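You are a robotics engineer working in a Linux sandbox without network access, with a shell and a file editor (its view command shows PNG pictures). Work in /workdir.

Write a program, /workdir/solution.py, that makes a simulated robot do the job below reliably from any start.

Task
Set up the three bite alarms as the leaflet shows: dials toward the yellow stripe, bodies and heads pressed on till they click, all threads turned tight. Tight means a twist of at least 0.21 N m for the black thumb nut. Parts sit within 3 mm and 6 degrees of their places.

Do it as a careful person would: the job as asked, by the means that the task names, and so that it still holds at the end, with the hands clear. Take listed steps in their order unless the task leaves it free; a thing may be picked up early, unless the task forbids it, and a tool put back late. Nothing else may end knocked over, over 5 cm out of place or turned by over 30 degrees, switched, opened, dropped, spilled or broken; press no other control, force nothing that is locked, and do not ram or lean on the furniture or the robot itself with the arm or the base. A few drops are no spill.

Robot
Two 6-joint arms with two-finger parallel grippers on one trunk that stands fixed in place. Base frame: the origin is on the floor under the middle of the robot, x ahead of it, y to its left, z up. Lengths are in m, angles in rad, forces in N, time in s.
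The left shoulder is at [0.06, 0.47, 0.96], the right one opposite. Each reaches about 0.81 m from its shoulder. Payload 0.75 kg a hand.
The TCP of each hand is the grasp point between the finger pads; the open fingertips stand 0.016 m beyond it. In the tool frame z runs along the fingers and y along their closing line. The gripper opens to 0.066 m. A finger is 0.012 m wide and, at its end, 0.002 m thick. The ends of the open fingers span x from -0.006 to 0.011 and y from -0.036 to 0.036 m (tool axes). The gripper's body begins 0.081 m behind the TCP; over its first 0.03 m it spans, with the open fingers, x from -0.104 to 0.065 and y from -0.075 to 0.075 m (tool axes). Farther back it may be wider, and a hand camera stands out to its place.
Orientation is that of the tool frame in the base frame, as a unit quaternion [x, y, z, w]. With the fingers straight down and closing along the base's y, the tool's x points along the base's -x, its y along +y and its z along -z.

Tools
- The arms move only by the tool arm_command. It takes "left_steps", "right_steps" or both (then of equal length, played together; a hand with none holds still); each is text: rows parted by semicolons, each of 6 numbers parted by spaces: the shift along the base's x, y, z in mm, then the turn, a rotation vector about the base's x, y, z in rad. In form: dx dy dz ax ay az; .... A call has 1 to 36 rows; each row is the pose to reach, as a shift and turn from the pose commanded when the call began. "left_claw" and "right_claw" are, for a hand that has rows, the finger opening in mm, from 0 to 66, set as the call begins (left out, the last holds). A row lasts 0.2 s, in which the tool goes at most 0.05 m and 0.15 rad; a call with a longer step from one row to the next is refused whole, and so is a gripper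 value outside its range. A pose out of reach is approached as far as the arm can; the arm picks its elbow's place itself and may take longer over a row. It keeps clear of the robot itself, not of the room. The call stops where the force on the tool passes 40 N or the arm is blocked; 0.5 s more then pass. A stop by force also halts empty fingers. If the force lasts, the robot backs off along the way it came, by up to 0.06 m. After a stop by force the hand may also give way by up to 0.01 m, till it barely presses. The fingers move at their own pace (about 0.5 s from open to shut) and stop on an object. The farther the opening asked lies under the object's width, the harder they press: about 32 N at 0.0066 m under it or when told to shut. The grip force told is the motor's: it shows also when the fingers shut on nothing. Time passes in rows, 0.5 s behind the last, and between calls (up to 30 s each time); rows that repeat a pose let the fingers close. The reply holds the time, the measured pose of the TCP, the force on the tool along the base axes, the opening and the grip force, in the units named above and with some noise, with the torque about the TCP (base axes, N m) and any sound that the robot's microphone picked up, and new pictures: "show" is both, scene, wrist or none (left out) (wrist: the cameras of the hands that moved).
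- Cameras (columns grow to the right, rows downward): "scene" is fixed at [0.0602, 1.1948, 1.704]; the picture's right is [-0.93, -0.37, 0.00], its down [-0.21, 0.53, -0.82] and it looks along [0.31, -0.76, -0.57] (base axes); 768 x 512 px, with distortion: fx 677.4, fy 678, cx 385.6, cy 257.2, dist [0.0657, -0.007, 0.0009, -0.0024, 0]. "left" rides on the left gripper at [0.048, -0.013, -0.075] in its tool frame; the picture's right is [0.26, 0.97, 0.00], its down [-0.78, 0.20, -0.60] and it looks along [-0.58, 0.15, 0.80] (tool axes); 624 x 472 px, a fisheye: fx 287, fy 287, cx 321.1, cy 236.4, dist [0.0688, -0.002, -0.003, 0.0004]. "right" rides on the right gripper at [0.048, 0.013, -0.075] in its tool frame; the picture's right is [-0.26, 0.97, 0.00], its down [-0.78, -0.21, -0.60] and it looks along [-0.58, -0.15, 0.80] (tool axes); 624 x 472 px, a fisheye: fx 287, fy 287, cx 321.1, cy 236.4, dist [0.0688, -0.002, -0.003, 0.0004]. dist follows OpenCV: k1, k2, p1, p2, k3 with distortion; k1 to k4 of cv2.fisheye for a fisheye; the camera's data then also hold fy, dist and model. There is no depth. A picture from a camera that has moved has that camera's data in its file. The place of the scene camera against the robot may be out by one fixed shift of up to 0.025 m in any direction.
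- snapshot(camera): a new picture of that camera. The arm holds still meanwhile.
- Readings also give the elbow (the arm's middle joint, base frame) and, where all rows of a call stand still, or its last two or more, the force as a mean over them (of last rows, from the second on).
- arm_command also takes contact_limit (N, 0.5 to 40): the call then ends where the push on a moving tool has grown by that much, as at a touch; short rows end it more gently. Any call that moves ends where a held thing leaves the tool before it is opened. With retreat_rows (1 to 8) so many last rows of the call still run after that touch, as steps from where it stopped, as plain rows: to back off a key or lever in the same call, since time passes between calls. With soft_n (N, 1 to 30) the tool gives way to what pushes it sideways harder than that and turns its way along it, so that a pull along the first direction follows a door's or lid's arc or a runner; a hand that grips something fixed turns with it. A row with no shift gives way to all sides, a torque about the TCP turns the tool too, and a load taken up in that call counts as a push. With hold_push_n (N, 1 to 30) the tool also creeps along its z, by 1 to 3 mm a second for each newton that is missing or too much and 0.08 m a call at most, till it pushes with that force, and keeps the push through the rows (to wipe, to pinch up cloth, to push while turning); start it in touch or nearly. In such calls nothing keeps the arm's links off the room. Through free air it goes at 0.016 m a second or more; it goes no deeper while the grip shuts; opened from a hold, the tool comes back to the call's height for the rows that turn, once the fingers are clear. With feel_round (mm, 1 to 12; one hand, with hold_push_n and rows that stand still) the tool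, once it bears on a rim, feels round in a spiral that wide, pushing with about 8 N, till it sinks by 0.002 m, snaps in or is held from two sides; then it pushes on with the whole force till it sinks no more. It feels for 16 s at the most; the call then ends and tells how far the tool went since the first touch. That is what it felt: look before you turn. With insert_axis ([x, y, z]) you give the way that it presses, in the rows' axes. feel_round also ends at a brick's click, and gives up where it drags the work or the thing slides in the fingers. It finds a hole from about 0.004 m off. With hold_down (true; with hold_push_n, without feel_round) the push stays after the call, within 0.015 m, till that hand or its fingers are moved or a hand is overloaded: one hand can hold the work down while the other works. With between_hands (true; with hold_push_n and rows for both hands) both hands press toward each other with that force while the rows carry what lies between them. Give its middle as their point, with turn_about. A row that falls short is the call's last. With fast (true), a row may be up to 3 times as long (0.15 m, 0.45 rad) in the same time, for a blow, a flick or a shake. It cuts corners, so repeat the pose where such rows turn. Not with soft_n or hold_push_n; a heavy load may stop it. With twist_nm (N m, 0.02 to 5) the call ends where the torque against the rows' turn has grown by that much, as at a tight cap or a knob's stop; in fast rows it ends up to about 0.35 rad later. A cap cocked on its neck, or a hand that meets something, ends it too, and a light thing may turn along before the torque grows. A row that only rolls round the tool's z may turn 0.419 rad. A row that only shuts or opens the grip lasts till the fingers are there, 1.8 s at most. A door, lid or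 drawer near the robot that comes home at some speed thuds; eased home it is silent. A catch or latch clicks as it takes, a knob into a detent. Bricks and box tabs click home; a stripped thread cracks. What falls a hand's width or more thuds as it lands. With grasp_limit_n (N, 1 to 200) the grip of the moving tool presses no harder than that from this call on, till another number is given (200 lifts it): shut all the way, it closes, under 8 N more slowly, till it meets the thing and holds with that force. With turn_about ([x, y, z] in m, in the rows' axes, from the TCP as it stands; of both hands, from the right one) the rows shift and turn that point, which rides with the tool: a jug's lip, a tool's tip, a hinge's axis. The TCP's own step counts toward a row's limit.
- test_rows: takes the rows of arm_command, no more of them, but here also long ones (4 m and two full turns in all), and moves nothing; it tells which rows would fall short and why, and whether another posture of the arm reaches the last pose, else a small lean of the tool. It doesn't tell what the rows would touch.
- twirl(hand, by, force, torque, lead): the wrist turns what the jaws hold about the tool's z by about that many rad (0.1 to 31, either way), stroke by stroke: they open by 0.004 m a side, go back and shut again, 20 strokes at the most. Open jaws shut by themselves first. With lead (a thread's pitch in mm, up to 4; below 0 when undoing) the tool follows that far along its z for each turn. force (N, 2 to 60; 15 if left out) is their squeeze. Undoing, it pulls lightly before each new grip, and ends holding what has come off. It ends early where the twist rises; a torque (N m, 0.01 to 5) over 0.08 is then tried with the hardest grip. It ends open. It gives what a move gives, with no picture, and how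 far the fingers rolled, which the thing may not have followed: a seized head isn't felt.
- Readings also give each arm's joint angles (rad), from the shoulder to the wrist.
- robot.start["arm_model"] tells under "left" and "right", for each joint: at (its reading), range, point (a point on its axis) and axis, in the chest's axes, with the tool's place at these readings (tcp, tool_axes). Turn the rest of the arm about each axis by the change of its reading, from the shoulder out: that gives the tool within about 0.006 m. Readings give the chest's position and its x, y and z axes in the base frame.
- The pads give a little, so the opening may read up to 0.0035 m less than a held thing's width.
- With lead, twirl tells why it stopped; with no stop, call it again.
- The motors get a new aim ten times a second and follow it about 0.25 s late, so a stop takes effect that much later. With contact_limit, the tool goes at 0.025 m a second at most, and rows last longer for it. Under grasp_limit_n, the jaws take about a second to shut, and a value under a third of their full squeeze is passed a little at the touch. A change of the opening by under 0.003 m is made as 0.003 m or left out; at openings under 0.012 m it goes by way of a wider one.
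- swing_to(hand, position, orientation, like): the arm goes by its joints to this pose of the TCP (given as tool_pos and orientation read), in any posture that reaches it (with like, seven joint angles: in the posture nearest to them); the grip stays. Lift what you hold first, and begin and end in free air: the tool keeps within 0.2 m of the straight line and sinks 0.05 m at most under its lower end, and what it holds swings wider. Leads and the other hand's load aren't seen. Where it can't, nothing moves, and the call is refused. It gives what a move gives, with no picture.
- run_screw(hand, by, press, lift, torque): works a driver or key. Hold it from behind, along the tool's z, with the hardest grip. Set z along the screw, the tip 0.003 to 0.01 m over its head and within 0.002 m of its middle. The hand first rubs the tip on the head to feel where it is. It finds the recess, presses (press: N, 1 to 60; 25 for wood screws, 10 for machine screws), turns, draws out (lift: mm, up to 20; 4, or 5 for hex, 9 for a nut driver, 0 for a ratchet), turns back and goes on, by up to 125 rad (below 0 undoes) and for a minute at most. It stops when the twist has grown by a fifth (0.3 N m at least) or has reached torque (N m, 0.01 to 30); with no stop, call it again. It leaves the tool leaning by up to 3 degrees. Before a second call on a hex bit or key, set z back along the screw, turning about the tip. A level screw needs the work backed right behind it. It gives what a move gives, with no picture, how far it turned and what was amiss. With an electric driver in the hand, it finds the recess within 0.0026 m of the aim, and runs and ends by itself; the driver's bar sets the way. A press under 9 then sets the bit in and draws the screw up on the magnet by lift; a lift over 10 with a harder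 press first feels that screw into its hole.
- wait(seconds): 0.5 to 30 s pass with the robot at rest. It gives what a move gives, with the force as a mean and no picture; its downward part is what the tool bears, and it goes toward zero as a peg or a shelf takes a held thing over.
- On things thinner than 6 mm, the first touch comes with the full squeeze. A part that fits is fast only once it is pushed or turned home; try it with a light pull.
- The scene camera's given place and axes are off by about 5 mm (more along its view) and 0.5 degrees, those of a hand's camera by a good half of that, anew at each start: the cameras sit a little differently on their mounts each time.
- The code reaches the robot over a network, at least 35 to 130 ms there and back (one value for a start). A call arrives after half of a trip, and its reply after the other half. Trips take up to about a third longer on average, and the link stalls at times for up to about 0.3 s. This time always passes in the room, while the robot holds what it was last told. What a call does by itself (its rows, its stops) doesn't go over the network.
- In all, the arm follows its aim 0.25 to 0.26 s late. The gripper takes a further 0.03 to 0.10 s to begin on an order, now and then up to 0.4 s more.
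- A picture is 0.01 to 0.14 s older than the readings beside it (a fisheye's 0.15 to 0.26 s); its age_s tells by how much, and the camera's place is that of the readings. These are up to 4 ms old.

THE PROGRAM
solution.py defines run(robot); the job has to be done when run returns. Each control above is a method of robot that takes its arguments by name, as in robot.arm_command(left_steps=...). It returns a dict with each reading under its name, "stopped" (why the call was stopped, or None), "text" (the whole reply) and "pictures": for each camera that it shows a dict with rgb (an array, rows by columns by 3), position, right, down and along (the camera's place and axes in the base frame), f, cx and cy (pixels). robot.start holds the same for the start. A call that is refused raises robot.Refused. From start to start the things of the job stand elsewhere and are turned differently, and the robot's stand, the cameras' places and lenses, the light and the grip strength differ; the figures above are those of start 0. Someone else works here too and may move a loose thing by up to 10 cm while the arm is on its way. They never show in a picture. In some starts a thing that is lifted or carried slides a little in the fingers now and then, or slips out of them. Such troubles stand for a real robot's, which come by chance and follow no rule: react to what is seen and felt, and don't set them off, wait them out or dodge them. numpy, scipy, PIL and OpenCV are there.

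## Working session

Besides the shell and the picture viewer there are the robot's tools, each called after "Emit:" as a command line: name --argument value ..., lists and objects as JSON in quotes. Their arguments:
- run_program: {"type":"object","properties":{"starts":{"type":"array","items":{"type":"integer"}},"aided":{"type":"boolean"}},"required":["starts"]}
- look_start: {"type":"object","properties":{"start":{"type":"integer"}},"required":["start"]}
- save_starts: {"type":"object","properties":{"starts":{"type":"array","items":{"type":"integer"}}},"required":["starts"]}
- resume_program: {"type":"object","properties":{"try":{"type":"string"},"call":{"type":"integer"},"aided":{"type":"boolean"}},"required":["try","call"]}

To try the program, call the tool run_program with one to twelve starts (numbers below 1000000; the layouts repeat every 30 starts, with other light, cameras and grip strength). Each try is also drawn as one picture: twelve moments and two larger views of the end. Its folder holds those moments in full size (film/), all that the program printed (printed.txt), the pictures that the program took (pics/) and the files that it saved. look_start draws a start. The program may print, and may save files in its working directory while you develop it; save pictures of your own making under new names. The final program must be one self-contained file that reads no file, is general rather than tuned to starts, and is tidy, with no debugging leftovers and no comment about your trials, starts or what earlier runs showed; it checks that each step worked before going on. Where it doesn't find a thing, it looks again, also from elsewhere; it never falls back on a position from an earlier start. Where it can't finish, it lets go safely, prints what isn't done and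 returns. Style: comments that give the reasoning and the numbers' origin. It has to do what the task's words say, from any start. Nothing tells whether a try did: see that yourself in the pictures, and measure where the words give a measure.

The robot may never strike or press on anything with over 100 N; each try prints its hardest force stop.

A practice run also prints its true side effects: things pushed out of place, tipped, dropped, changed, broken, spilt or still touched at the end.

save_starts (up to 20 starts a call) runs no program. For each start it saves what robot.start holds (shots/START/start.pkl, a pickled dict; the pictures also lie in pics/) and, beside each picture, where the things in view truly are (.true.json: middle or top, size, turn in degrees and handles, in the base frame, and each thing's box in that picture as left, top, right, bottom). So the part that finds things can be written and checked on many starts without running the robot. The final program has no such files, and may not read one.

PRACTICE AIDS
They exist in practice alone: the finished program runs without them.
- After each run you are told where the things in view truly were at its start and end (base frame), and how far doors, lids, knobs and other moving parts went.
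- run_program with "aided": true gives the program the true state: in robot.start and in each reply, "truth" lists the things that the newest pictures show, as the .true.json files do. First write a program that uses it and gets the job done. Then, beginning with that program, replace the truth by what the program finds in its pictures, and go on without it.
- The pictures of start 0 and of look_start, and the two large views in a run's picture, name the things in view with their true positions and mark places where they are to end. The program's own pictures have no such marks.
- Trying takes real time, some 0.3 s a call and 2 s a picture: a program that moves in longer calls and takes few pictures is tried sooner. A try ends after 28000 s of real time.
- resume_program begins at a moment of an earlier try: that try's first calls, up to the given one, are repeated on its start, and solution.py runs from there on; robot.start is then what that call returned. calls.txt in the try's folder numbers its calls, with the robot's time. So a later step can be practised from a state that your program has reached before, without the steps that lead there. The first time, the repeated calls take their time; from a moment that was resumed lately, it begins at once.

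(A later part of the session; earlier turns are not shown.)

```bash
cd /workdir; cat src/d_vision.py
```

```text
# ---------------------------------------------------------------------------
# Seeing: fit the edges of known shapes to a picture
# ---------------------------------------------------------------------------

VAR=[1,1]
WOOD = np.array([180., 142., 97.])   # pictures are balanced so that the table reads this


def ramp(value, low, high):
    return np.clip((value - low) / (high - low), 0, 1)


def likeness(rgb):
    """How much each balanced colour looks like each of PAINTS (0 to 1, last axis).

    With u = log(r/g) and v = log(b/g), wood lies near (0.2, -0.4), red (1.3, -0.4), green
    (-0.6, -0.8), blue (-0.4, 0.5), orange (0.45, -1.4) and yellow (0.1, -1.0).
    """
    r, g, b = np.moveaxis(rgb + 4, -1, 0)
    u, v = np.log(r / g), np.log(b / g)
    red = ramp(u, 0.48, 0.75) * ramp(v, -0.95, -0.7)
    green = ramp(u, 0.05, -0.2) * ramp(v, -0.1, -0.3)
    blue = ramp(v - u, 0.0, 0.3) * ramp(v, -0.05, 0.15)
    yellow = ramp(v, -0.5, -0.75) * ramp(u, -0.2, -0.05) * ramp(u, 0.36, 0.26)
    orange = ramp(v, -0.6, -0.85) * ramp(u, 0.12, 0.25) * ramp(u, 0.85, 0.7)
    # Black faces mirror the table a little, so the darkest ones may be brownish.
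    top = np.maximum(np.maximum(r, g), b)
    grey = (np.minimum(np.minimum(r, g), b) + 10) / (top + 10)
    black = np.maximum(ramp(top, 105, 65) * ramp(grey, 0.46, 0.62),
                       ramp(top, 75, 55) * ramp(grey, 0.39, 0.48))
    # At a grazing angle they turn as light as mid grey under the sky, or dark brown over the table.
    dull = np.maximum(ramp(top, 165, 130) * ramp(grey, 0.66, 0.76), ramp(top, 120, 90) * ramp(grey, 0.39, 0.48))
    plain = 1 - np.max([red, green, blue, yellow], 0)
    return np.stack([np.ones_like(r), plain, dull, black, red, green, blue, yellow, orange], -1)


class Picture:
    """A hand camera's picture and its fisheye lens (cv2.fisheye's model)."""

    def __init__(self, data, balance):
        self.rgb = cv2.GaussianBlur(data['rgb'].astype(np.float32), (0, 0), 0.6) * balance
        self.focal = np.array([data['f'], data['fy']])
        self.centre = np.array([data['cx'], data['cy']])
        self.bend = np.r_[np.array(data['dist'])[::-1], 1.0]

    def project(self, points):
        across = np.hypot(points[:, 0], points[:, 1]) + 1e-12
        angle = np.arctan2(across, points[:, 2])
        scale = angle * np.polyval(self.bend, angle ** 2) / across
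        return points[:, :2] * scale[:, None] * self.focal + self.centre

    def rays(self, pixels):
        flat = (pixels - self.centre) / self.focal
        angle = radius = np.linalg.norm(flat, axis=1)
        for _ in range(8):
            angle = radius / np.polyval(self.bend, angle ** 2)
        return np.c_[unit(flat) * np.sin(angle)[:, None], np.cos(angle)]

    def shows(self, pixels, margin=4):
        """Inside the frame and inside the lens's circle (1.13 focal lengths wide)."""
        size = np.array(self.rgb.shape[1::-1])
        return (((pixels > margin) & (pixels < size - 1 - margin)).all(-1)
                & (np.linalg.norm((pixels - self.centre) / self.focal, axis=-1) < 1.12))

    def at(self, pixels):
        grid = pixels.astype(np.float32)
        return cv2.remap(self.rgb, grid[..., 0], grid[..., 1], cv2.INTER_LINEAR,
                         borderMode=cv2.BORDER_REPLICATE)


class Item:
    """A shape expected in a picture.

    Its pose is in the room's frame, or in the camera's if it rides with the
    hand.  With a covariance the pose is fitted, else it is taken as it is.
    After the fit, `seen` tells how many edge samples should show and `match`
    which part of them does.
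    """

    def __init__(self, shape, pose, cov=None, rides=False, measured=True):
        self.shape, self.pose, self.cov = shape, pose, cov
        self.rides, self.measured = rides, measured
        self.seen = self.match = 0.0

    def in_camera(self, eye):
        return self.pose if self.rides else eye.inv @ self.pose


class Edges:
    """The samples of one item that should show, and the picture's edges near them."""

    def __init__(self, picture, item, eye, items, reach):
        shape, pose = item.shape, item.in_camera(eye)
        view = unit(pose.inv.p - shape.points)
        first, second = (view * shape.first).sum(1), (view * shape.second).sum(1)
        keep = (np.maximum(first, second) > (0.08 if VAR[0]<2 else 0)) & ~shape.outline_only
        keep |= shape.outline_only & (first * second < 0)
        keep &= picture.shows(picture.project(pose @ shape.points))
        for other in items:
            into_other = other.in_camera(eye).inv
            keep[keep] = ~other.shape.hides(into_other.p, (into_other @ pose) @ shape.points[keep])
        self.count = keep.sum()
        if not self.count:
            return
        first, second = first[keep], second[keep]
        self.points = pose @ shape.contour(view)[keep]
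        self.pixels = picture.project(self.points)
        self.slope = np.stack([picture.project(self.points + 1e-5 * e) - self.pixels
                               for e in np.eye(3)], -1) / 1e-5
        along = np.einsum('nij,nj->ni', self.slope, shape.along[keep] @ pose.R.T)
        # Samples closer than 3 px in the picture tell the same thing twice.
        self.weight = shape.weight[keep] * np.minimum(1, np.linalg.norm(along, axis=1) / 3)
        # Of a face seen nearly edge-on, either border may be the one that shows.
        grazing = np.minimum(np.abs(first - 0.06), np.abs(second - 0.06))
        if VAR[0]==1: self.weight *= np.where(shape.outline_only[keep], 1, 0.15 + 0.85 * ramp(grazing, 0.06, 0.12))
        if VAR[0]==2: self.weight *= np.where(np.minimum(first, second) > 0, ramp(np.minimum(first, second), 0.05, 0.2), 1)
        along = unit(along)
        self.normal = along[:, ::-1] * [1, -1]
        into = np.einsum('nij,nj->ni', self.slope, shape.into[keep] @ pose.R.T)
        self.normal *= np.where((self.normal * into).sum(1) > 0, -1, 1)[:, None]
        # The normal now leads from the first face to the second, or to what lies beyond.
        paints = shape.paints[keep]
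        inner = np.where(first > 0, paints[:, 0], paints[:, 1])
        outline = np.minimum(first, second) <= 0
        # An edge between two faces of one paint may well not show, nor one of a face seen
        # edge-on.  Where they show they help the fit, but they do not count toward the match.
        self.telling = ((outline | (paints[:, 0] != paints[:, 1]))
                        * np.where(shape.outline_only[keep], 1, ramp(np.maximum(first, second), 0.1, 0.3)))
        self.search(picture, along, inner, paints[:, 1], outline, reach)

    def search(self, picture, along, inner, outer, outline, reach):
        """Score every half pixel across each sample as the place of its edge."""
        steps = np.arange(-reach - 3.5, reach + 3.6, 0.5)
        line = self.pixels[:, None] + steps[:, None] * self.normal[:, None]
        colours = np.mean([picture.at(line + side * along[:, None]) for side in (-1.2, 0, 1.2)], 0)
        change = np.linalg.norm(colours[:, 2:] - colours[:, :-2], axis=-1)
        like = likeness(colours)
        inside, beyond = (like[np.arange(self.count), :, paint] for paint in (inner, outer))
        # Colour blurs more than brightness, so each side is tried both 2 and 3.5 px off the edge.
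        ends = 1 - 0.7 * np.minimum(inside[:, 11:-3], inside[:, 14:]) * (inner > 2)[:, None]
        fits = (np.maximum(inside[:, :-14], inside[:, 3:-11])
                * np.where(outline[:, None], ends, np.maximum(beyond[:, 11:-3], beyond[:, 14:])))
        left, mid, right = change[:, 5:-7], change[:, 6:-6], change[:, 7:-5]
        contrast = mid / (colours[:, 7:-7].mean(-1) + 30)
        # Wood grain and sensor noise stay under a contrast of about 0.05 a pixel.
        score = contrast ** 2 / (contrast ** 2 + 0.06 ** 2) * (0.05 + 0.95 * fits)
        self.peak = score * ((mid >= left) & (mid > right))
        self.steps = steps[7:-7]
        self.offsets = self.steps + 0.5 * np.clip(
            (left - right) / (2 * np.minimum(left - 2 * mid + right, -1e-6)), -1, 1)

    def best_shift(self, reach):
        """The shift of the whole item in the picture that most edges agree with."""
        span = np.arange(-reach, reach + 0.1)
        shifts = np.stack(np.meshgrid(span, span), -1).reshape(-1, 2)
        shifts = shifts[np.linalg.norm(shifts, axis=1) <= reach]
        broad = cv2.GaussianBlur(cv2.dilate(self.peak.astype(np.float32), np.ones((1, 3))), (9, 1), 2)
        cells = np.rint((self.normal @ shifts.T - self.steps[0]) * 2).astype(int)
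        votes = self.weight @ np.take_along_axis(broad, cells, 1)
        return shifts[np.argmax(votes * (1 - 0.2 * (shifts ** 2).sum(1) / reach ** 2))]

    def nearest(self, expected, width):
        """Offset and trust of the likeliest edge about `width` px from the expected offset."""
        worth = self.peak * np.exp(-0.5 * ((self.offsets - expected[:, None]) / width) ** 2)
        pick = np.arange(self.count), worth.argmax(1)
        return self.offsets[pick], worth[pick]

    def jacobian(self, frame, origin):
        """Offsets' change with a shift and turn about `origin`, given in `frame`'s axes."""
        pull = np.einsum('ni,nij->nj', self.normal, self.slope)
        return np.c_[pull @ frame, np.cross(self.points - origin, pull) @ frame]


def fit(picture, items, eye=Pose(), eye_cov=None, reach=12):
    """Fit the items' poses, and the camera's if it has a covariance, to the picture.

    The first pass looks `reach` px around, the later ones ever more narrowly.
    Returns the camera's pose and covariance; the items are changed in place.
    """
    camera = Item(None, eye, eye_cov)
    free = [item for item in [camera] + items if item.cov is not None]
    slots = {item: slice(6 * i, 6 * i + 6) for i, item in enumerate(free)}
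    priors = [item.pose for item in free]
    prior = np.zeros((6 * len(free),) * 2)
    for item in free:
        prior[slots[item], slots[item]] = np.linalg.inv(item.cov)
    for span, widths in ((reach, (3, 3, 2.5, 2)), (5, (2.5, 2, 1.5)), (4, (1.5, 1.2, 1, 1))):
        found = []
        for item in items:
            edges = Edges(picture, item, camera.pose, items, span) if item.measured else None
            item.seen = item.match = 0.0
            if edges and edges.count:
                J = np.zeros((edges.count, len(prior)))
                frame = np.eye(3) if item.rides else camera.pose.R.T
                if item in slots:
                    J[:, slots[item]] = edges.jacobian(frame, item.in_camera(camera.pose).p)
                if camera in slots and not item.rides:
                    J[:, slots[camera]] = -edges.jacobian(frame, 0)
                shift = edges.best_shift(span) if span > 5 else np.zeros(2)
                found.append([item, edges, J, edges.normal @ shift])
        drift = np.ravel([item.pose - pose for item, pose in zip(free, priors)])
        for width in widths:
            information, pull = prior.copy(), -prior @ drift
            for item, edges, J, expected in found:
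                offsets, worth = edges.nearest(expected, width)
                # One sample counts as good to 1 px: errors along an edge go together.
                weight = worth * edges.weight
                information += J.T @ (J * weight[:, None])
                pull += J.T @ (weight * offsets)
                item.seen = edges.weight @ edges.telling
                item.match = weight @ edges.telling / (item.seen + 1e-6)
            step = np.linalg.solve(information, pull)
            for entry in found:
                entry[3] = entry[2] @ step
        for item in free:
            item.pose = item.pose + step[slots[item]]
    cov = np.linalg.inv(information)
    for item in free:
        item.cov = cov[slots[item], slots[item]]
    return camera.pose, camera.cov
```

```bash
cd /workdir; cat src/e_linkage.py src/f_arm.py
```

```text
# ---------------------------------------------------------------------------
# The arms' geometry.  The room's frame is the base frame raised to the table top.
# ---------------------------------------------------------------------------

TABLE = 0.74   # a usual table; only the first guess, each arm measures its height over it

# Upper arm, forearm, wrist to TCP, and the crank in the upper arm: from robot.start["arm_model"].
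UPPER, FORE, HAND, CRANK = 0.3059, 0.300, 0.1997, 0.196


def about_z(angle):
    c, s = math.cos(angle), math.sin(angle)
    return np.array([[c, -s, 0], [s, c, 0], [0, 0, 1]])


def about_y(angle):
    c, s = math.cos(angle), math.sin(angle)
    return np.array([[c, 0, s], [0, 1, 0], [-s, 0, c]])


def pointing(tilt, heading=0.0):
    """Tool axes with the fingers `tilt` off straight down toward `heading`, camera behind them."""
    return about_z(heading) @ about_y(-tilt) @ np.diag([-1., 1, -1])


def linkage(q):
    """The tool's pose from the shoulder, and each joint's axis and a point on it."""
    waist = about_z(q[0])
    elbow = waist @ about_y(q[1] + CRANK)[:, 2] * UPPER
    forearm = waist @ about_y(q[1] + q[2])
    wrist = elbow + forearm[:, 2] * FORE
    rolled = forearm @ about_z(q[3])
    tool = rolled @ about_y(q[4]) @ about_z(q[5])
    axes = np.array([EZ, waist[:, 1], waist[:, 1], forearm[:, 2], rolled[:, 1], tool[:, 2]])
    points = np.array([0 * EZ, 0 * EZ, elbow, wrist, wrist, wrist])
    return Pose(wrist + tool[:, 2] * HAND, tool), axes, points


def jacobian(q):
    """The tool's shift and turn per radian of each joint (6 by 6)."""
    tool, axes, points = linkage(q)
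    return np.r_[np.cross(axes, tool.p - points).T, axes.T]


def joints_for(tool):
    """Joint angles, elbow up, that put the tool at this pose from the shoulder; None if too far."""
    x, y, z = tool.p - tool.R[:, 2] * HAND
    span = math.hypot(x, y, z)
    if not 0.1 < span < UPPER + FORE:
        return None
    waist, pitch = math.atan2(y, x), math.atan2(math.hypot(x, y), z)
    upper = pitch - math.acos((UPPER ** 2 + span ** 2 - FORE ** 2) / (2 * UPPER * span))
    fore = pitch + math.acos((FORE ** 2 + span ** 2 - UPPER ** 2) / (2 * FORE * span))
    rest = (about_z(waist) @ about_y(fore)).T @ tool.R
    return np.array([waist, upper - CRANK, fore - upper + CRANK, math.atan2(rest[1, 2], rest[0, 2]),
                     math.acos(np.clip(rest[2, 2], -1, 1)), math.atan2(rest[2, 1], -rest[2, 0])])
# ---------------------------------------------------------------------------
# One arm: where it truly is, and how to get its soft joints to a pose
# ---------------------------------------------------------------------------

class Trouble(Exception):
    """A step did not work out; the job looks again and goes on from what it sees."""


class Defeat(Exception):
    """Trying again would not help."""


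OPEN = 0.066

# Joint stiffness in N m/rad, from the force readings while pressing on the table.
STIFFNESS = np.array([90, 265, 400, 70, 120, 20.])


class Arm:
    """Joint angles q leave out the fixed third reading and turn the same way in both arms.

    `errors` is what the readings miss, learned from the pictures: the joints' offsets (6), the
    sag of shoulder, elbow and wrist (3), shifts of the shoulder (3) and of the fingers (3), and
    a rest (6) that only holds near the posture of the last picture.
    """

    DOUBT = np.r_[0.015, 0.015, 0.015, 0.03, 0.03, 0.07, 0.015, 0.015, 0.015,
                  np.array([4, 4, 12, 3, 3, 3, 1.2, 1.2, 1.2]) * MM, np.full(3, 0.4 * DEG)]

    def __init__(self, robot, name):
        self.robot, self.name = robot, name
        self.side = 1 if name == 'left' else -1
        self.signs = np.array([-self.side, 1, 1, -self.side, 1, -self.side])
        model = robot.start['arm_model'][name]
        self.shoulder = np.add(robot.start['chest position'], model['point'][1]) - TABLE * EZ
        self.limits = np.delete(model['range'], 2, 0) + (0.01, -0.01)
        self.errors = np.zeros(len(self.DOUBT))
        self.trim = np.zeros(6)   # what this arm's joints trail by beyond `lead`
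        self.aim = None           # commanded joints
        self.stopped = self.picture = None   # of the last move
        self.clicks = 0           # heard during this arm's moves
        self.load = None          # the thing in the fingers
        self.grip = None          # its pose in the tool frame
        self.grip_cov = None
        self.read(robot.start)
        self.anchor = self.q

    def read(self, reply):
        self.reply = reply
        self.q = np.delete(reply[self.name + '_joint angles'], 2) * self.signs
        self.gap = reply[self.name + '_finger_gap']
        self.twist = reply[self.name + '_moment'][2]
        for line in reply.get('text', '').splitlines():
            self.clicks += line.startswith('heard') and ('snap' in line or 'click' in line)

    # -- where the tool truly is

    def nearness(self, q):
        """How much of the rest still holds: it fades over about half a radian of joint travel."""
        return math.exp(-np.linalg.norm((q - self.anchor) * (1, 1, 1, 0.5, 0.5, 0.3)) / 0.5)

    @staticmethod
    def bent(q, errors):
        fore = math.sin(q[1] + q[2])
        hand = math.sin(q[1] + q[2] + q[4])
        levers = math.sin(q[1] + CRANK) + fore - 1.5, fore - 0.9, hand - 0.5
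        return q + errors[:6] + np.insert(errors[6:9] * levers, (0, 2, 3), 0)

    def tool_at(self, q, errors=None):
        errors = self.errors if errors is None else errors
        tool = linkage(self.bent(q, errors))[0] @ Pose(errors[12:15])
        return tool + (self.shoulder + errors[9:12]) + self.nearness(q) * errors[15:]

    @property
    def tool(self):
        return self.tool_at(self.q)

    @property
    def eye(self):
        return self.tool @ self.mount

    def joints(self, tool):
        """The readings at which the tool is truly at this pose; None if that is out of reach."""
        errors, rest, q = self.errors, np.zeros(6), None
        for _ in range(2):
            true = joints_for((tool + -rest) @ Pose(-errors[12:15]) + -(self.shoulder + errors[9:12]))
            if true is None:
                return None
            q = 2 * true - self.bent(true - errors[:6], errors) - errors[:6]
            rest = self.nearness(q) * errors[15:]
        return q if (self.limits[:, 0] < q).all() and (q < self.limits[:, 1]).all() else None

    def correct(self, step):
        self.errors = self.errors + step

    def sway(self, point):
        """How the errors shift and turn a point that rides with the tool (6 rows)."""
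        tool = self.tool
        held = Pose(tool.inv @ point)
        return np.array([((self.tool_at(self.q, self.errors + 1e-5 * e) @ held) - (tool @ held)) / 1e-5
                         for e in np.eye(len(self.errors))]).T

    # -- moving

    def lead(self, q, ways):
        """How far the aim must be from q for the joints to rest there, coming these ways (-1 to 1).

        Friction and weight in mrad, fitted to moves in free air; the shoulder's grow with reach.
        """
        tool, axes, points = linkage(q)
        sink = -np.cross(axes, tool.p - 0.1 * tool.R[:, 2] - points)[:, 2]
        friction = np.array([2.6, 2.5 + 39 * sink[1], 8.6, 2.6, 3.8, 3.7])
        weight = np.array([0, -1, 20, 0, -3.5, 0]) - np.array([0, 50, 80, 125, 0, 0]) * sink
        return (friction * ways + weight) * 1e-3 + self.trim

    def swing(self, q):
        """Go to q by the robot's own way.  Only this tells the commanded pose for certain."""
        tool = linkage(q)[0]
        self.read(self.robot.swing_to(
            hand=self.name, position=(tool.p + self.shoulder + TABLE * EZ).tolist(),
            orientation=Rotation.from_matrix(tool.R).as_quat().tolist(),
            like=np.insert(q * self.signs, 2, 0).tolist()))
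        self.aim = q

    def send(self, aims, claw=None, show=False, wait=0, rest=2, **options):
        """Stand for `wait` rows, command these joint aims in turn, and stand for `rest` rows."""
        rows, last = [self.aim] * wait, self.aim
        for aim in np.clip(aims, *self.limits.T):
            # Rows stay a little under the robot's limits of 0.05 m and 0.15 rad.
            speeds = [np.linalg.norm((jacobian(q) @ (aim - last)).reshape(2, 3), axis=1) / (0.043, 0.13)
                      for q in np.linspace(last, aim, 5)]
            count = int(max(np.max(speeds), np.abs(aim - last).max() / 0.3)) + 1
            rows += list(np.linspace(last, aim, count + 1)[1:])
            last = aim
        rows += [last] * rest
        if claw is not None:
            options[self.name + '_claw'] = float(np.clip(claw, 0, OPEN) / MM)
        self.stopped = None
        while rows and not self.stopped:
            batch, rows = rows[:36], rows[36:]
            origin = linkage(self.aim)[0]
            steps = [(linkage(row)[0] - origin) / (MM, MM, MM, 1, 1, 1) for row in batch]
            options[self.name + '_steps'] = ';'.join(' '.join('%.6f' % x for x in step) for step in steps)
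            reply = self.robot.arm_command(show='wrist' if show and not rows else 'none', **options)
            self.read(reply)
            self.aim, self.stopped, pictures = batch[-1], reply['stopped'], reply['pictures']
            if self.stopped or 'out of reach' in reply['text']:
                # The robot has changed the commanded pose, and rows count from there.
                self.stopped = self.stopped or 'out of reach'
                self.swing(self.neutral)
                if show:
                    pictures = self.robot.snapshot(camera=self.name)['pictures']
            self.picture = pictures.get(self.name)

    @property
    def neutral(self):
        """The aim that leaves each joint where it is, in the middle of its friction."""
        return self.q + self.lead(self.q, 0)

    def pressing(self, q, force, ways=0):
        """The aim at which the joints, standing at q, press straight down with this force."""
        levers = -jacobian(q)[2]
        # The joints that bear the push have their friction against it.
        ways = np.where(np.abs(levers) > 0.05, np.sign(levers), ways)
        return q + self.lead(q, ways) + force * levers / STIFFNESS

    def follow(self, path, push=None, slow=1, **options):
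        """Lead the joints along a list of angles, `slow` rows or more to each, and end with a push."""
        aims, last, ways = [], self.q, np.zeros(6)
        for q in path:
            # A joint with less than 3 mrad to go is left where it is in its friction.
            now = np.where(np.abs(q - last) > 0.003, np.sign(q - last), ways)
            if (now != ways)[1:3].any():
                # Take up the big joints' friction first, or the small ones would run ahead.
                aims.append(last + self.lead(last, now))
            aims += [between + self.lead(between, now) for between in np.linspace(last, q, slow + 1)[1:]]
            before, last, ways = last, q, now
        if push is not None:
            aims.append(self.pressing(last, push, ways))
        self.send(aims, **options)
        if push is None and not self.stopped:
            # Every call ends about 5 mrad off at random, so the trim is learned slowly.
            short = np.clip(last - self.q, -0.012, 0.012) * (np.abs(last - before) > 0.003)
            self.trim = np.clip(self.trim + 0.15 * short, -0.015, 0.015)

    def reach(self, tool):
        q = self.joints(tool)
        if q is None:
            raise Trouble('a pose is out of the %s arm\'s reach' % self.name)
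        return q

    def go(self, goal, **options):
        """Take the tool straight to a pose, by way of a point every 15 mm."""
        start = self.tool
        way = goal - start
        count = int(max(np.linalg.norm(way[:3]) / 0.015, np.linalg.norm(way[3:]) / 0.1)) + 1
        path = [self.joints(start + way * i / count) for i in range(1, count)] + [self.reach(goal)]
        self.follow([q for q in path if q is not None], **options)

    def set_claw(self, gap, rows=3, **options):
        self.send([self.neutral], claw=gap, rest=rows, **options)
```

```bash
cd /workdir; cat src/g_room.py src/h_looking.py
```

```text
# ---------------------------------------------------------------------------
# The room: what is where, kept up to date from every picture
# ---------------------------------------------------------------------------

# A thing on the table is free along it; the table holds its height and lean.
def standing(shift_mm, turn_deg):
    return spread((shift_mm, shift_mm, 0.2), (0.2, 0.2, turn_deg))


# Between the pads a thing can slide and swing, but hardly move along their closing line.
BETWEEN_PADS = spread((3, 1, 3), (2, 5, 2))
PINCH = np.array([3, 0, 10]) * MM   # where the fingertips bear, in the tool frame
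UPRIGHT = Pose()


class Thing:
    def __init__(self, name, shape, period=2 * np.pi, colour=None):
        self.name, self.shape, self.colour = name, shape, colour
        self.period = period   # the turn about its z after which it looks the same
        self.pose = None       # None while not found
        self.rests = [UPRIGHT]
        self.grasps, self.lift = [], 0.03   # ways to take it, and how far it then goes straight up
        self.risk = 3          # the planner's cost for putting it down on the way
        self.held = False
        self.place = None      # where it has been mounted
        self.state = None      # what the last picture told: 'seen', 'missed' or None (not in view)
        self.doubted = False   # whether a good view has missed it since it was last seen
        self.match = 0.0

    def correct(self, step):
        if self.pose:
            self.pose = self.pose + step


class Belief:
    """One covariance over the arms' errors and the things' poses (a Kalman filter).

    Because they share it, a picture ties the hand to the things in it to a fraction of a
    millimetre, though neither is known that well in the room.
    """

    def __init__(self, arms, things):
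        sizes = [len(Arm.DOUBT)] * len(arms) + [6] * len(things)
        ends = np.cumsum(sizes)
        self.slots = {owner: slice(end - size, end)
                      for owner, size, end in zip(arms + things, sizes, ends)}
        self.cov = np.zeros((ends[-1], ends[-1]))
        for arm in arms:
            self.assume(arm, np.diag(Arm.DOUBT ** 2))

    def assume(self, owner, cov):
        slot = self.slots[owner]
        self.cov[slot, :] = self.cov[:, slot] = 0
        self.cov[slot, slot] = cov

    def loosen(self, owner, cov):
        self.cov[self.slots[owner], self.slots[owner]] += cov

    def tie(self, thing, base, play):
        """From now on the thing goes with its base, but for some play."""
        lever = np.eye(6)
        lever[:3, 3:] = np.cross(np.eye(3), thing.pose.p - base.pose.p).T
        slot, rows = self.slots[thing], lever @ self.cov[self.slots[base]]
        self.cov[slot, :], self.cov[:, slot] = rows, rows.T
        self.cov[slot, slot] = rows[:, self.slots[base]] @ lever.T + play

    def moved(self, arm):
        """Fade the arm's rest error with its way since the last picture."""
        # Even a short way leaves a little doubt: the readings come in steps of 1.5 mrad.
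        keep = min(arm.nearness(arm.q), 0.95)
        rest = slice(self.slots[arm].stop - 6, self.slots[arm].stop)
        self.cov[rest, :] *= keep
        self.cov[:, rest] *= keep
        self.cov[rest, rest] += (1 - keep ** 2) * np.diag(Arm.DOUBT[-6:] ** 2)
        arm.errors[-6:] *= keep
        arm.anchor = arm.q

    def view(self, arm, thing, pose):
        """How the state moves the thing against the arm's camera, and the doubt that follows."""
        H = np.zeros((6, len(self.cov)))
        H[:, self.slots[arm]] = -arm.sway(pose.p)
        H[:, self.slots[thing]] = np.eye(6)
        # The shapes and the lens are good to about 0.3 mm and 0.3 degrees.
        return H, H @ self.cov @ H.T + spread(0.3, 0.3)

    def update(self, H, before, after, step):
        """Take over a fit that moved the thing by `step` and shrank its doubt."""
        gain = self.cov @ H.T @ np.linalg.inv(before)
        self.cov -= gain @ (before - after) @ gain.T
        self.cov = (self.cov + self.cov.T) / 2
        for owner, slot in self.slots.items():
            owner.correct(gain[slot] @ step)


class Sight:
    """One picture of an arm's camera, and the work of telling what it shows."""

    def __init__(self, room, arm, data):
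        self.room, self.arm = room, arm
        self.picture, self.eye = Picture(data, arm.balance), arm.eye
        self.hand = [Item(fingers(round(arm.gap / MM)), arm.mount.inv, rides=True, measured=False)]

    def screens(self, but=None):
        """All that may hide something."""
        items = [Item(thing.shape, thing.pose, measured=False) for thing in self.room.things + [self.room.block]
                 if thing.pose and thing is not but and not thing.held]
        if self.arm.load not in (None, but):
            items.append(Item(self.arm.load.shape, self.arm.mount.inv @ self.arm.grip, None, True, False))
        return self.hand + items

    def reach(self, point, cov):
        """Three times the doubt about a point, in pixels."""
        distance = np.linalg.norm(point - self.eye.p)
        doubt = np.sqrt(np.linalg.eigvalsh(cov[:3, :3])[-1])
        return int(np.clip(3 * doubt / distance * self.picture.focal[0], 6, 24))

    def try_pose(self, thing, pose, cov, reach):
        item = Item(thing.shape, pose, cov.copy())
        fit(self.picture, [item] + self.screens(thing), self.eye, reach=reach)
        return item

    def check(self, thing, again=True):
        """Refine a known thing's pose, or note that it is not where it should be."""
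        thing.state = None
        middle = self.eye.inv @ (thing.pose @ thing.shape.middle)
        # Beyond 0.45 m a millimetre is less than two thirds of a pixel.
        if middle[2] < -thing.shape.radius or np.linalg.norm(middle) > 0.45:
            return
        H, cov = self.room.belief.view(self.arm, thing, thing.pose)
        item = self.try_pose(thing, thing.pose, cov, self.reach(thing.pose.p, cov))
        if item.seen < 10:
            return
        step = item.pose - thing.pose
        thing.match = item.match
        surprise = step @ np.linalg.solve(cov, step)
        if item.match > 0.55 and surprise > 30 and again:
            # Plainly there, but not quite where it was: it or the arm has given way.
            if thing is not self.room.plate:
                self.room.belief.loosen(thing, standing(1, 1) if thing.place else standing(4, 3))
            self.room.belief.loosen(self.arm, np.diag(Arm.DOUBT ** 2 * (np.arange(21) > 14)) * 4)
            self.check(thing, False)
        elif item.match > 0.38 and surprise < 40:
            thing.state, thing.doubted = 'seen', False
            self.room.belief.update(H, cov, item.cov, step)
            self.eye = self.arm.eye
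            if thing.colour and thing.period > np.pi and self.dials_behind(thing, thing.pose):
                thing.pose = thing.pose @ upright(0, 0, 0, np.pi)
        else:
            thing.state = 'missed'
            thing.doubted |= item.seen > 20

    def dials_behind(self, body, pose):
        """A body's outline is the same from behind; only the dark panel tells its front."""
        eye = self.eye
        for face in (-1, 1):
            points = pose @ (cuboid([16.5 * face], (-9, 0, 9), (15, 25, 35, 48)) * MM)
            clear = unit(eye.p - points) @ pose.R[:, 0] * face > 0.3
            pixels = self.picture.project(eye.inv @ points)
            clear &= self.picture.shows(pixels)
            for item in self.screens(body):
                into = (eye @ item.in_camera(eye)).inv
                clear &= ~item.shape.hides(into @ eye.p, into @ points)
            if clear.sum() >= 5:
                painted = likeness(self.picture.at(pixels[clear][None]))[..., PAINTS.index(body.colour)]
                return painted.mean() > 0.75 if face < 0 else painted.mean() < 0.25
        return False

    def check_load(self):
        """Refine how the held thing sits in the fingers, where it may have slid down or swung."""
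        arm, thing = self.arm, self.arm.load
        turned = np.kron(np.eye(2), arm.mount.R.T)
        like, free = likeness(self.picture.rgb), ~self.cover(self.hand)

        def fitted(grip, cov):
            item = Item(thing.shape, arm.mount.inv @ grip, turned @ cov @ turned.T, True)
            fit(self.picture, [item] + self.screens(thing), self.eye, reach=16)
            # Edges along a slide fit anywhere, so the poses are judged by the paint that they cover.
            item.paint = sum((like[self.mask([item.pose @ corners]) & free][:, paints].max(1) - 0.5).sum()
                             for paints, corners in thing.shape.blobs)
            return item

        def likeliest(kept, grips):
            """Of the fits whose edges match about best, the best painted; a change must gain 80 px."""
            items = [kept] + [fitted(grip, BETWEEN_PADS) for grip in grips]
            best = max(item.match for item in items)
            return max((item for item in items if item.match >= 0.85 * best),
                       key=lambda item: item.paint + 80 * (item is kept))

        down = unit(-arm.tool.R[2] * (1, 0, 1))
        item = fitted(arm.grip, arm.grip_cov)
        if VAR[1]: item = likeliest(item, [arm.grip + down * slide * MM for slide in range(-12, 37, 6)])
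        if VAR[1]: item = likeliest(item, [Pose(PINCH, about_y(swing * DEG)) @ Pose(-PINCH) @ arm.mount @ item.pose
                                for swing in (-20, -10, 10, 20)])
        thing.match = item.match
        thing.state = 'seen' if item.seen > 10 and item.match > 0.3 else 'missed'
        if thing.state == 'seen':
            arm.grip, arm.grip_cov = arm.mount @ item.pose, turned.T @ item.cov @ turned

    # -- finding things anew

    def mask(self, solids):
        """The pixels that these convex solids take, given by their corners in the camera's frame."""
        mask = np.zeros(self.picture.rgb.shape[:2], np.uint8)
        for corners in solids:
            # Straight edges bend in a fisheye picture, so cut each solid into many points.
            mix = np.linspace(0, 1, 5)[:, None, None, None]
            points = (corners[:8, None] * mix + corners[None] * (1 - mix)).reshape(-1, 3)
            points = points[points[:, 2] > 0.005]
            if len(points):
                outline = cv2.convexHull((16 * self.picture.project(points)).round().astype(np.int32))
                cv2.fillConvexPoly(mask, outline, 1, shift=4)
        return mask > 0

    def cover(self, items):
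        """The pixels that these items take, and those next to them."""
        mask = self.mask(item.in_camera(self.eye) @ corners for item in items for corners in item.shape.corners)
        return cv2.dilate(mask.astype(np.uint8), np.ones((3, 3))) > 0

    def on_level(self, pixel, height):
        eye = self.eye
        ray = eye.R @ self.picture.rays(np.array([pixel]))[0]
        return eye.p + ray * (height - eye.p[2]) / min(ray[2], -1e-3)

    def probes(self, shape, pose):
        """Pixels that should (weight above 0) and should not (below 0) have the shape's paints."""
        found = []
        for paints, corners in shape.blobs:
            hull = cv2.convexHull(self.picture.project((self.eye.inv @ pose) @ corners)
                                  .astype(np.float32))[:, 0]
            way = np.r_[0, np.cumsum(np.linalg.norm(np.roll(hull, -1, 0) - hull, axis=1))]
            rim = np.stack([np.interp(np.linspace(0, way[-1], 24, endpoint=False), way, np.r_[c, c[0]])
                            for c in hull.T], 1)
            out = unit(np.roll(rim, -1, 0) - np.roll(rim, 1, 0))[:, ::-1] * (1, -1)
            share = 1 / 24 / len(shape.blobs)
            found += [(paints, np.r_[rim - 2 * out, (rim + rim.mean(0)) / 2], share / 2),
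                      (paints[:1], rim + 2.5 * out, -share)]
        return found

    def guesses(self, thing, layer, pixel, size):
        """Poses on the table that explain a blob, with their scores (1 at best)."""
        shape = thing.shape
        span = np.arange(-size, size + 1, max(2, size // 7))
        shifts = np.stack(np.meshgrid(span, span), -1).reshape(-1, 2)
        for rest in thing.rests:
            anchor = rest @ shape.blobs[0][1].mean(0)
            period = thing.period if rest.lean < 0.1 else 2 * np.pi
            # Steps of yaw that move the shape's far end by 5 mm.
            for yaw in np.arange(0, period, 0.005 / np.linalg.norm((shape.high - shape.middle)[:2])):
                def placed(where):
                    return Pose(self.on_level(where, anchor[2]) - about_z(yaw) @ anchor,
                                about_z(yaw)) @ rest

                votes = 0
                for paints, pixels, weight in self.probes(shape, placed(pixel)):
                    cells = np.clip(pixels.round().astype(int) + shifts[:, None], 0,
                                    np.array(self.picture.rgb.shape[1::-1]) - 1)
                    votes += weight * layer(paints)[cells[..., 1], cells[..., 0]].sum(1)
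                yield votes.max(), placed(pixel + shifts[votes.argmax()])

    def blobs(self, thing, layer):
        """Middle and size (px) of the blobs on the table that might be a piece of this thing."""
        paints, corners = thing.shape.blobs[0]
        mask = cv2.morphologyEx((layer(paints[:1]) > 0.5).astype(np.uint8), cv2.MORPH_OPEN,
                                np.ones((3, 3)))
        _, _, stats, middles = cv2.connectedComponentsWithStats(mask)
        sides = np.sort(np.ptp(corners, axis=0))
        for (_, _, width, height, area), pixel in zip(stats[1:], middles[1:]):
            point = self.on_level(pixel, corners[:, 2].mean())
            scale = self.picture.focal[0] / np.linalg.norm(point - self.eye.p)
            # Someone may have moved it by 10 cm, and a dropped thing may bounce a little farther.
            near = not thing.pose or np.linalg.norm((point - thing.pose.p)[:2]) < 0.13 + thing.shape.radius
            if near and within_reach(point) and 0.15 < area / (sides[1] * sides[2] * scale ** 2) < 5:
                yield pixel, int(min(max(width, height, sides[2] * scale) / 2, 28))

    def search(self, wanted):
        """Look for these things among the blobs that no other thing explains."""
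        if not wanted:
            return
        like = likeness(self.picture.rgb)
        like[~self.picture.shows(np.indices(like.shape[:2]).T[..., ::-1].swapaxes(0, 1))] = 0
        while wanted:
            taken = self.cover(self.hand + [Item(thing.shape, thing.pose) for thing in self.room.things
                                            if thing.state == 'seen' and thing.shape.radius < 0.1])
            layer = functools.lru_cache(None)(lambda paints: like[..., paints].max(-1) * ~taken)
            finds = []
            for thing in {thing.pose or thing.shape: thing for thing in wanted[::-1]}.values():
                for pixel, size in self.blobs(thing, layer):
                    ranked = sorted(self.guesses(thing, layer, pixel, size), key=lambda g: -g[0])
                    for score, pose in ranked[:4]:
                        if score > 0.6:
                            finds.append(self.weigh(thing, pose, score))
            finds = sorted((find for find in finds if find[0] > 0), key=lambda find: -find[0])
            accepted = []
            for _, thing, pose in finds:
                twins = [other for other in wanted if other.shape is thing.shape]
                if twins and not self.collides(thing, pose, wanted):
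                    # Of equal things, take the one that was last seen nearest to here.
                    accepted += self.accept(min(twins, key=lambda twin: np.linalg.norm(
                        twin.pose.p - pose.p) if twin.pose else 0.04), pose)
                    wanted = [other for other in wanted if other not in accepted]
            if not accepted:
                return

    def collides(self, thing, pose, but):
        """Whether the thing, at this pose, would have its middle in or right by another."""
        middle = pose @ thing.shape.middle[None]
        return any(other.shape.distance(other.pose.inv @ middle) < 0.005
                   for other in self.room.things + [self.room.block]
                   if other.pose and not other.held and other not in but)

    def weigh(self, thing, pose, score):
        """Fit a guess's edges; its worth is 0 unless both edges and paints agree."""
        sway = self.arm.sway(pose.p)
        slot = self.room.belief.slots[self.arm]
        item = self.try_pose(thing, pose, sway @ self.room.belief.cov[slot, slot] @ sway.T
                             + standing(10, 10), 6)
        good = item.match * score > thing.shape.merit and item.seen > 12
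        return item.seen * (item.match - 0.3) * score * good, thing, pose

    def accept(self, thing, pose):
        if thing.period == np.pi and pose.lean < 0.1:
            pose = upright(*pose.p, wrap(pose.yaw, np.pi))   # so that it is mounted facing as it stands
        before, thing.pose = thing.pose, pose
        self.room.belief.assume(thing, standing(20, 10))
        self.check(thing)
        if thing.state != 'seen':
            thing.pose, thing.doubted = before, True
        return [thing] if thing.state == 'seen' else []


def within_reach(point):
    """On the part of the table that an arm can work on."""
    return point[0] > 0.2 and math.hypot(point[0] - 0.06, abs(point[1]) - 0.47) < 0.78
class Room:
    """The arms, the things, and the pictures that keep their places known."""

    def __init__(self, robot):
        self.robot = robot
        self.arms = [Arm(robot, 'left'), Arm(robot, 'right')]
        post, nut, battery = post_shape(), nut_shape(), battery_shape()
        self.plate = Thing('plate', plate_shape())
        self.bar = Thing('bar', bar_shape())
        self.posts = [Thing('post', post, np.pi / 2) for _ in POSTS_Y]
        self.nuts = [Thing('nut', nut, 0.1) for _ in POSTS_Y]
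        self.bodies = {c: Thing(c + ' body', body_shape(c), colour=c) for c in PEGS_Y}
        self.batteries = [Thing('battery', battery, np.pi) for _ in PEGS_Y]
        self.heads = {c: Thing(c + ' head', head_shape(c), np.pi, c) for c in PEGS_Y}
        self.things = [self.plate, self.bar, *self.bodies.values(), *self.heads.values(),
                       *self.posts, *self.batteries, *self.nuts]
        self.block = Thing('block', block_shape())
        for thing in self.posts:
            thing.rests = [Pose(0.006 * EZ)]   # the floor of the block's holes
            thing.grasps, thing.lift = grasps((60, 85), dict.fromkeys((0, 90, 180, -90), 16)), 0.04
            thing.risk = 8   # standing free, it tips at 8 degrees
        self.bar.grasps = grasps([21], {0: 10.5})   # by its middle peg
        for thing in self.nuts:
            thing.grasps = grasps([12.5], dict.fromkeys(range(-75, 76, 15), 30))
        for thing in self.bodies.values():
            thing.grasps = grasps((40, 52), {0: 44, 180: 44})
        for thing in self.batteries:
            thing.grasps = grasps([38], {0: 26.2, 180: 26.2, 90: 17.5, -90: 17.5})
        for thing in self.heads.values():
            thing.grasps = grasps([26], {0: 44, 180: 44, 90: 32, -90: 32})
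        self.belief = Belief(self.arms, self.things)
        for arm in self.arms:
            self.mount_camera(arm, robot.start['pictures'][arm.name])

    def mount_camera(self, arm, data):
        """Balance the camera's colours on the table, and find its true place from the fingers."""
        r, g, b = np.moveaxis(data['rgb'].astype(float), -1, 0)
        wood = (r > g) & (g > b) & (r - b > 0.25 * r) & (r > 70)
        arm.balance = (WOOD / np.median(data['rgb'][wood], 0)).astype(np.float32)
        axes = Rotation.from_matrix(np.array([data['right'], data['down'], data['along']]).T)
        tool = Pose(arm.reply[arm.name + '_tool_pos'],
                    Rotation.from_quat(arm.reply[arm.name + '_orientation']).as_matrix())
        told = Pose(data['position'], axes.as_matrix()).inv @ tool
        picture, outline = Picture(data, arm.balance), finger_outline(arm.gap)
        tries = [Item(outline, told + depth * MM * EZ, spread(3, 0.3), True) for depth in range(-8, 9, 4)]
        for item in tries:
            fit(picture, [item], reach=18)
        arm.mount = max(tries, key=lambda item: item.match).pose.inv

    def place_block(self):
        """The block shows too little against the table; it lies under the two posts, square to them."""
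        a, b = sorted(self.posts, key=lambda post: post.pose.p[1])
        x, y, _ = b.pose.p - a.pose.p
        self.block.pose = upright(*(a.pose.p + b.pose.p)[:2] / 2, 0, math.atan2(-x, y))
        for post in self.posts:
            post.pose = Pose(post.pose.p, self.block.pose.R)
            self.belief.loosen(post, spread(0.5, 1))

    def points(self, without=()):
        """Points on all the things that a hand must keep clear of."""
        return np.vstack([thing.pose @ thing.shape.cloud for thing in self.things + [self.block]
                          if thing.pose and not thing.held and thing not in without] + [-9 * EZ])

    def finished_stand(self):
        """Points on the stand as it will be with everything mounted."""
        parts = [(self.posts[0], y, 8) for y in POSTS_Y] + [(self.bar, 0, 108)]
        for colour, y in PEGS_Y.items():
            parts += [(self.bodies[colour], y, 122), (self.heads[colour], y, 184)]
        return np.vstack([self.plate.pose @ (thing.shape.cloud + np.array([0, y, z]) * MM)
                          for thing, y, z in parts])

    def loose(self):
        return [thing for thing in self.things if not (thing.held or thing.place or thing is self.plate)]

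    def astray(self):
        """The things whose place is not known."""
        return [thing for thing in self.things
                if not thing.pose or (thing.doubted and thing in self.loose())]

    def see(self, arm):
        """Take in the picture of the arm's last call, and search it for the things gone astray."""
        sight = Sight(self, arm, arm.picture)
        self.belief.moved(arm)
        if arm.load:
            sight.check_load()
        for thing in self.things:
            if thing.pose and not thing.held:
                sight.check(thing)
        sight.search(self.astray())
        if not self.block.pose and all(post.pose for post in self.posts):
            self.place_block()
```

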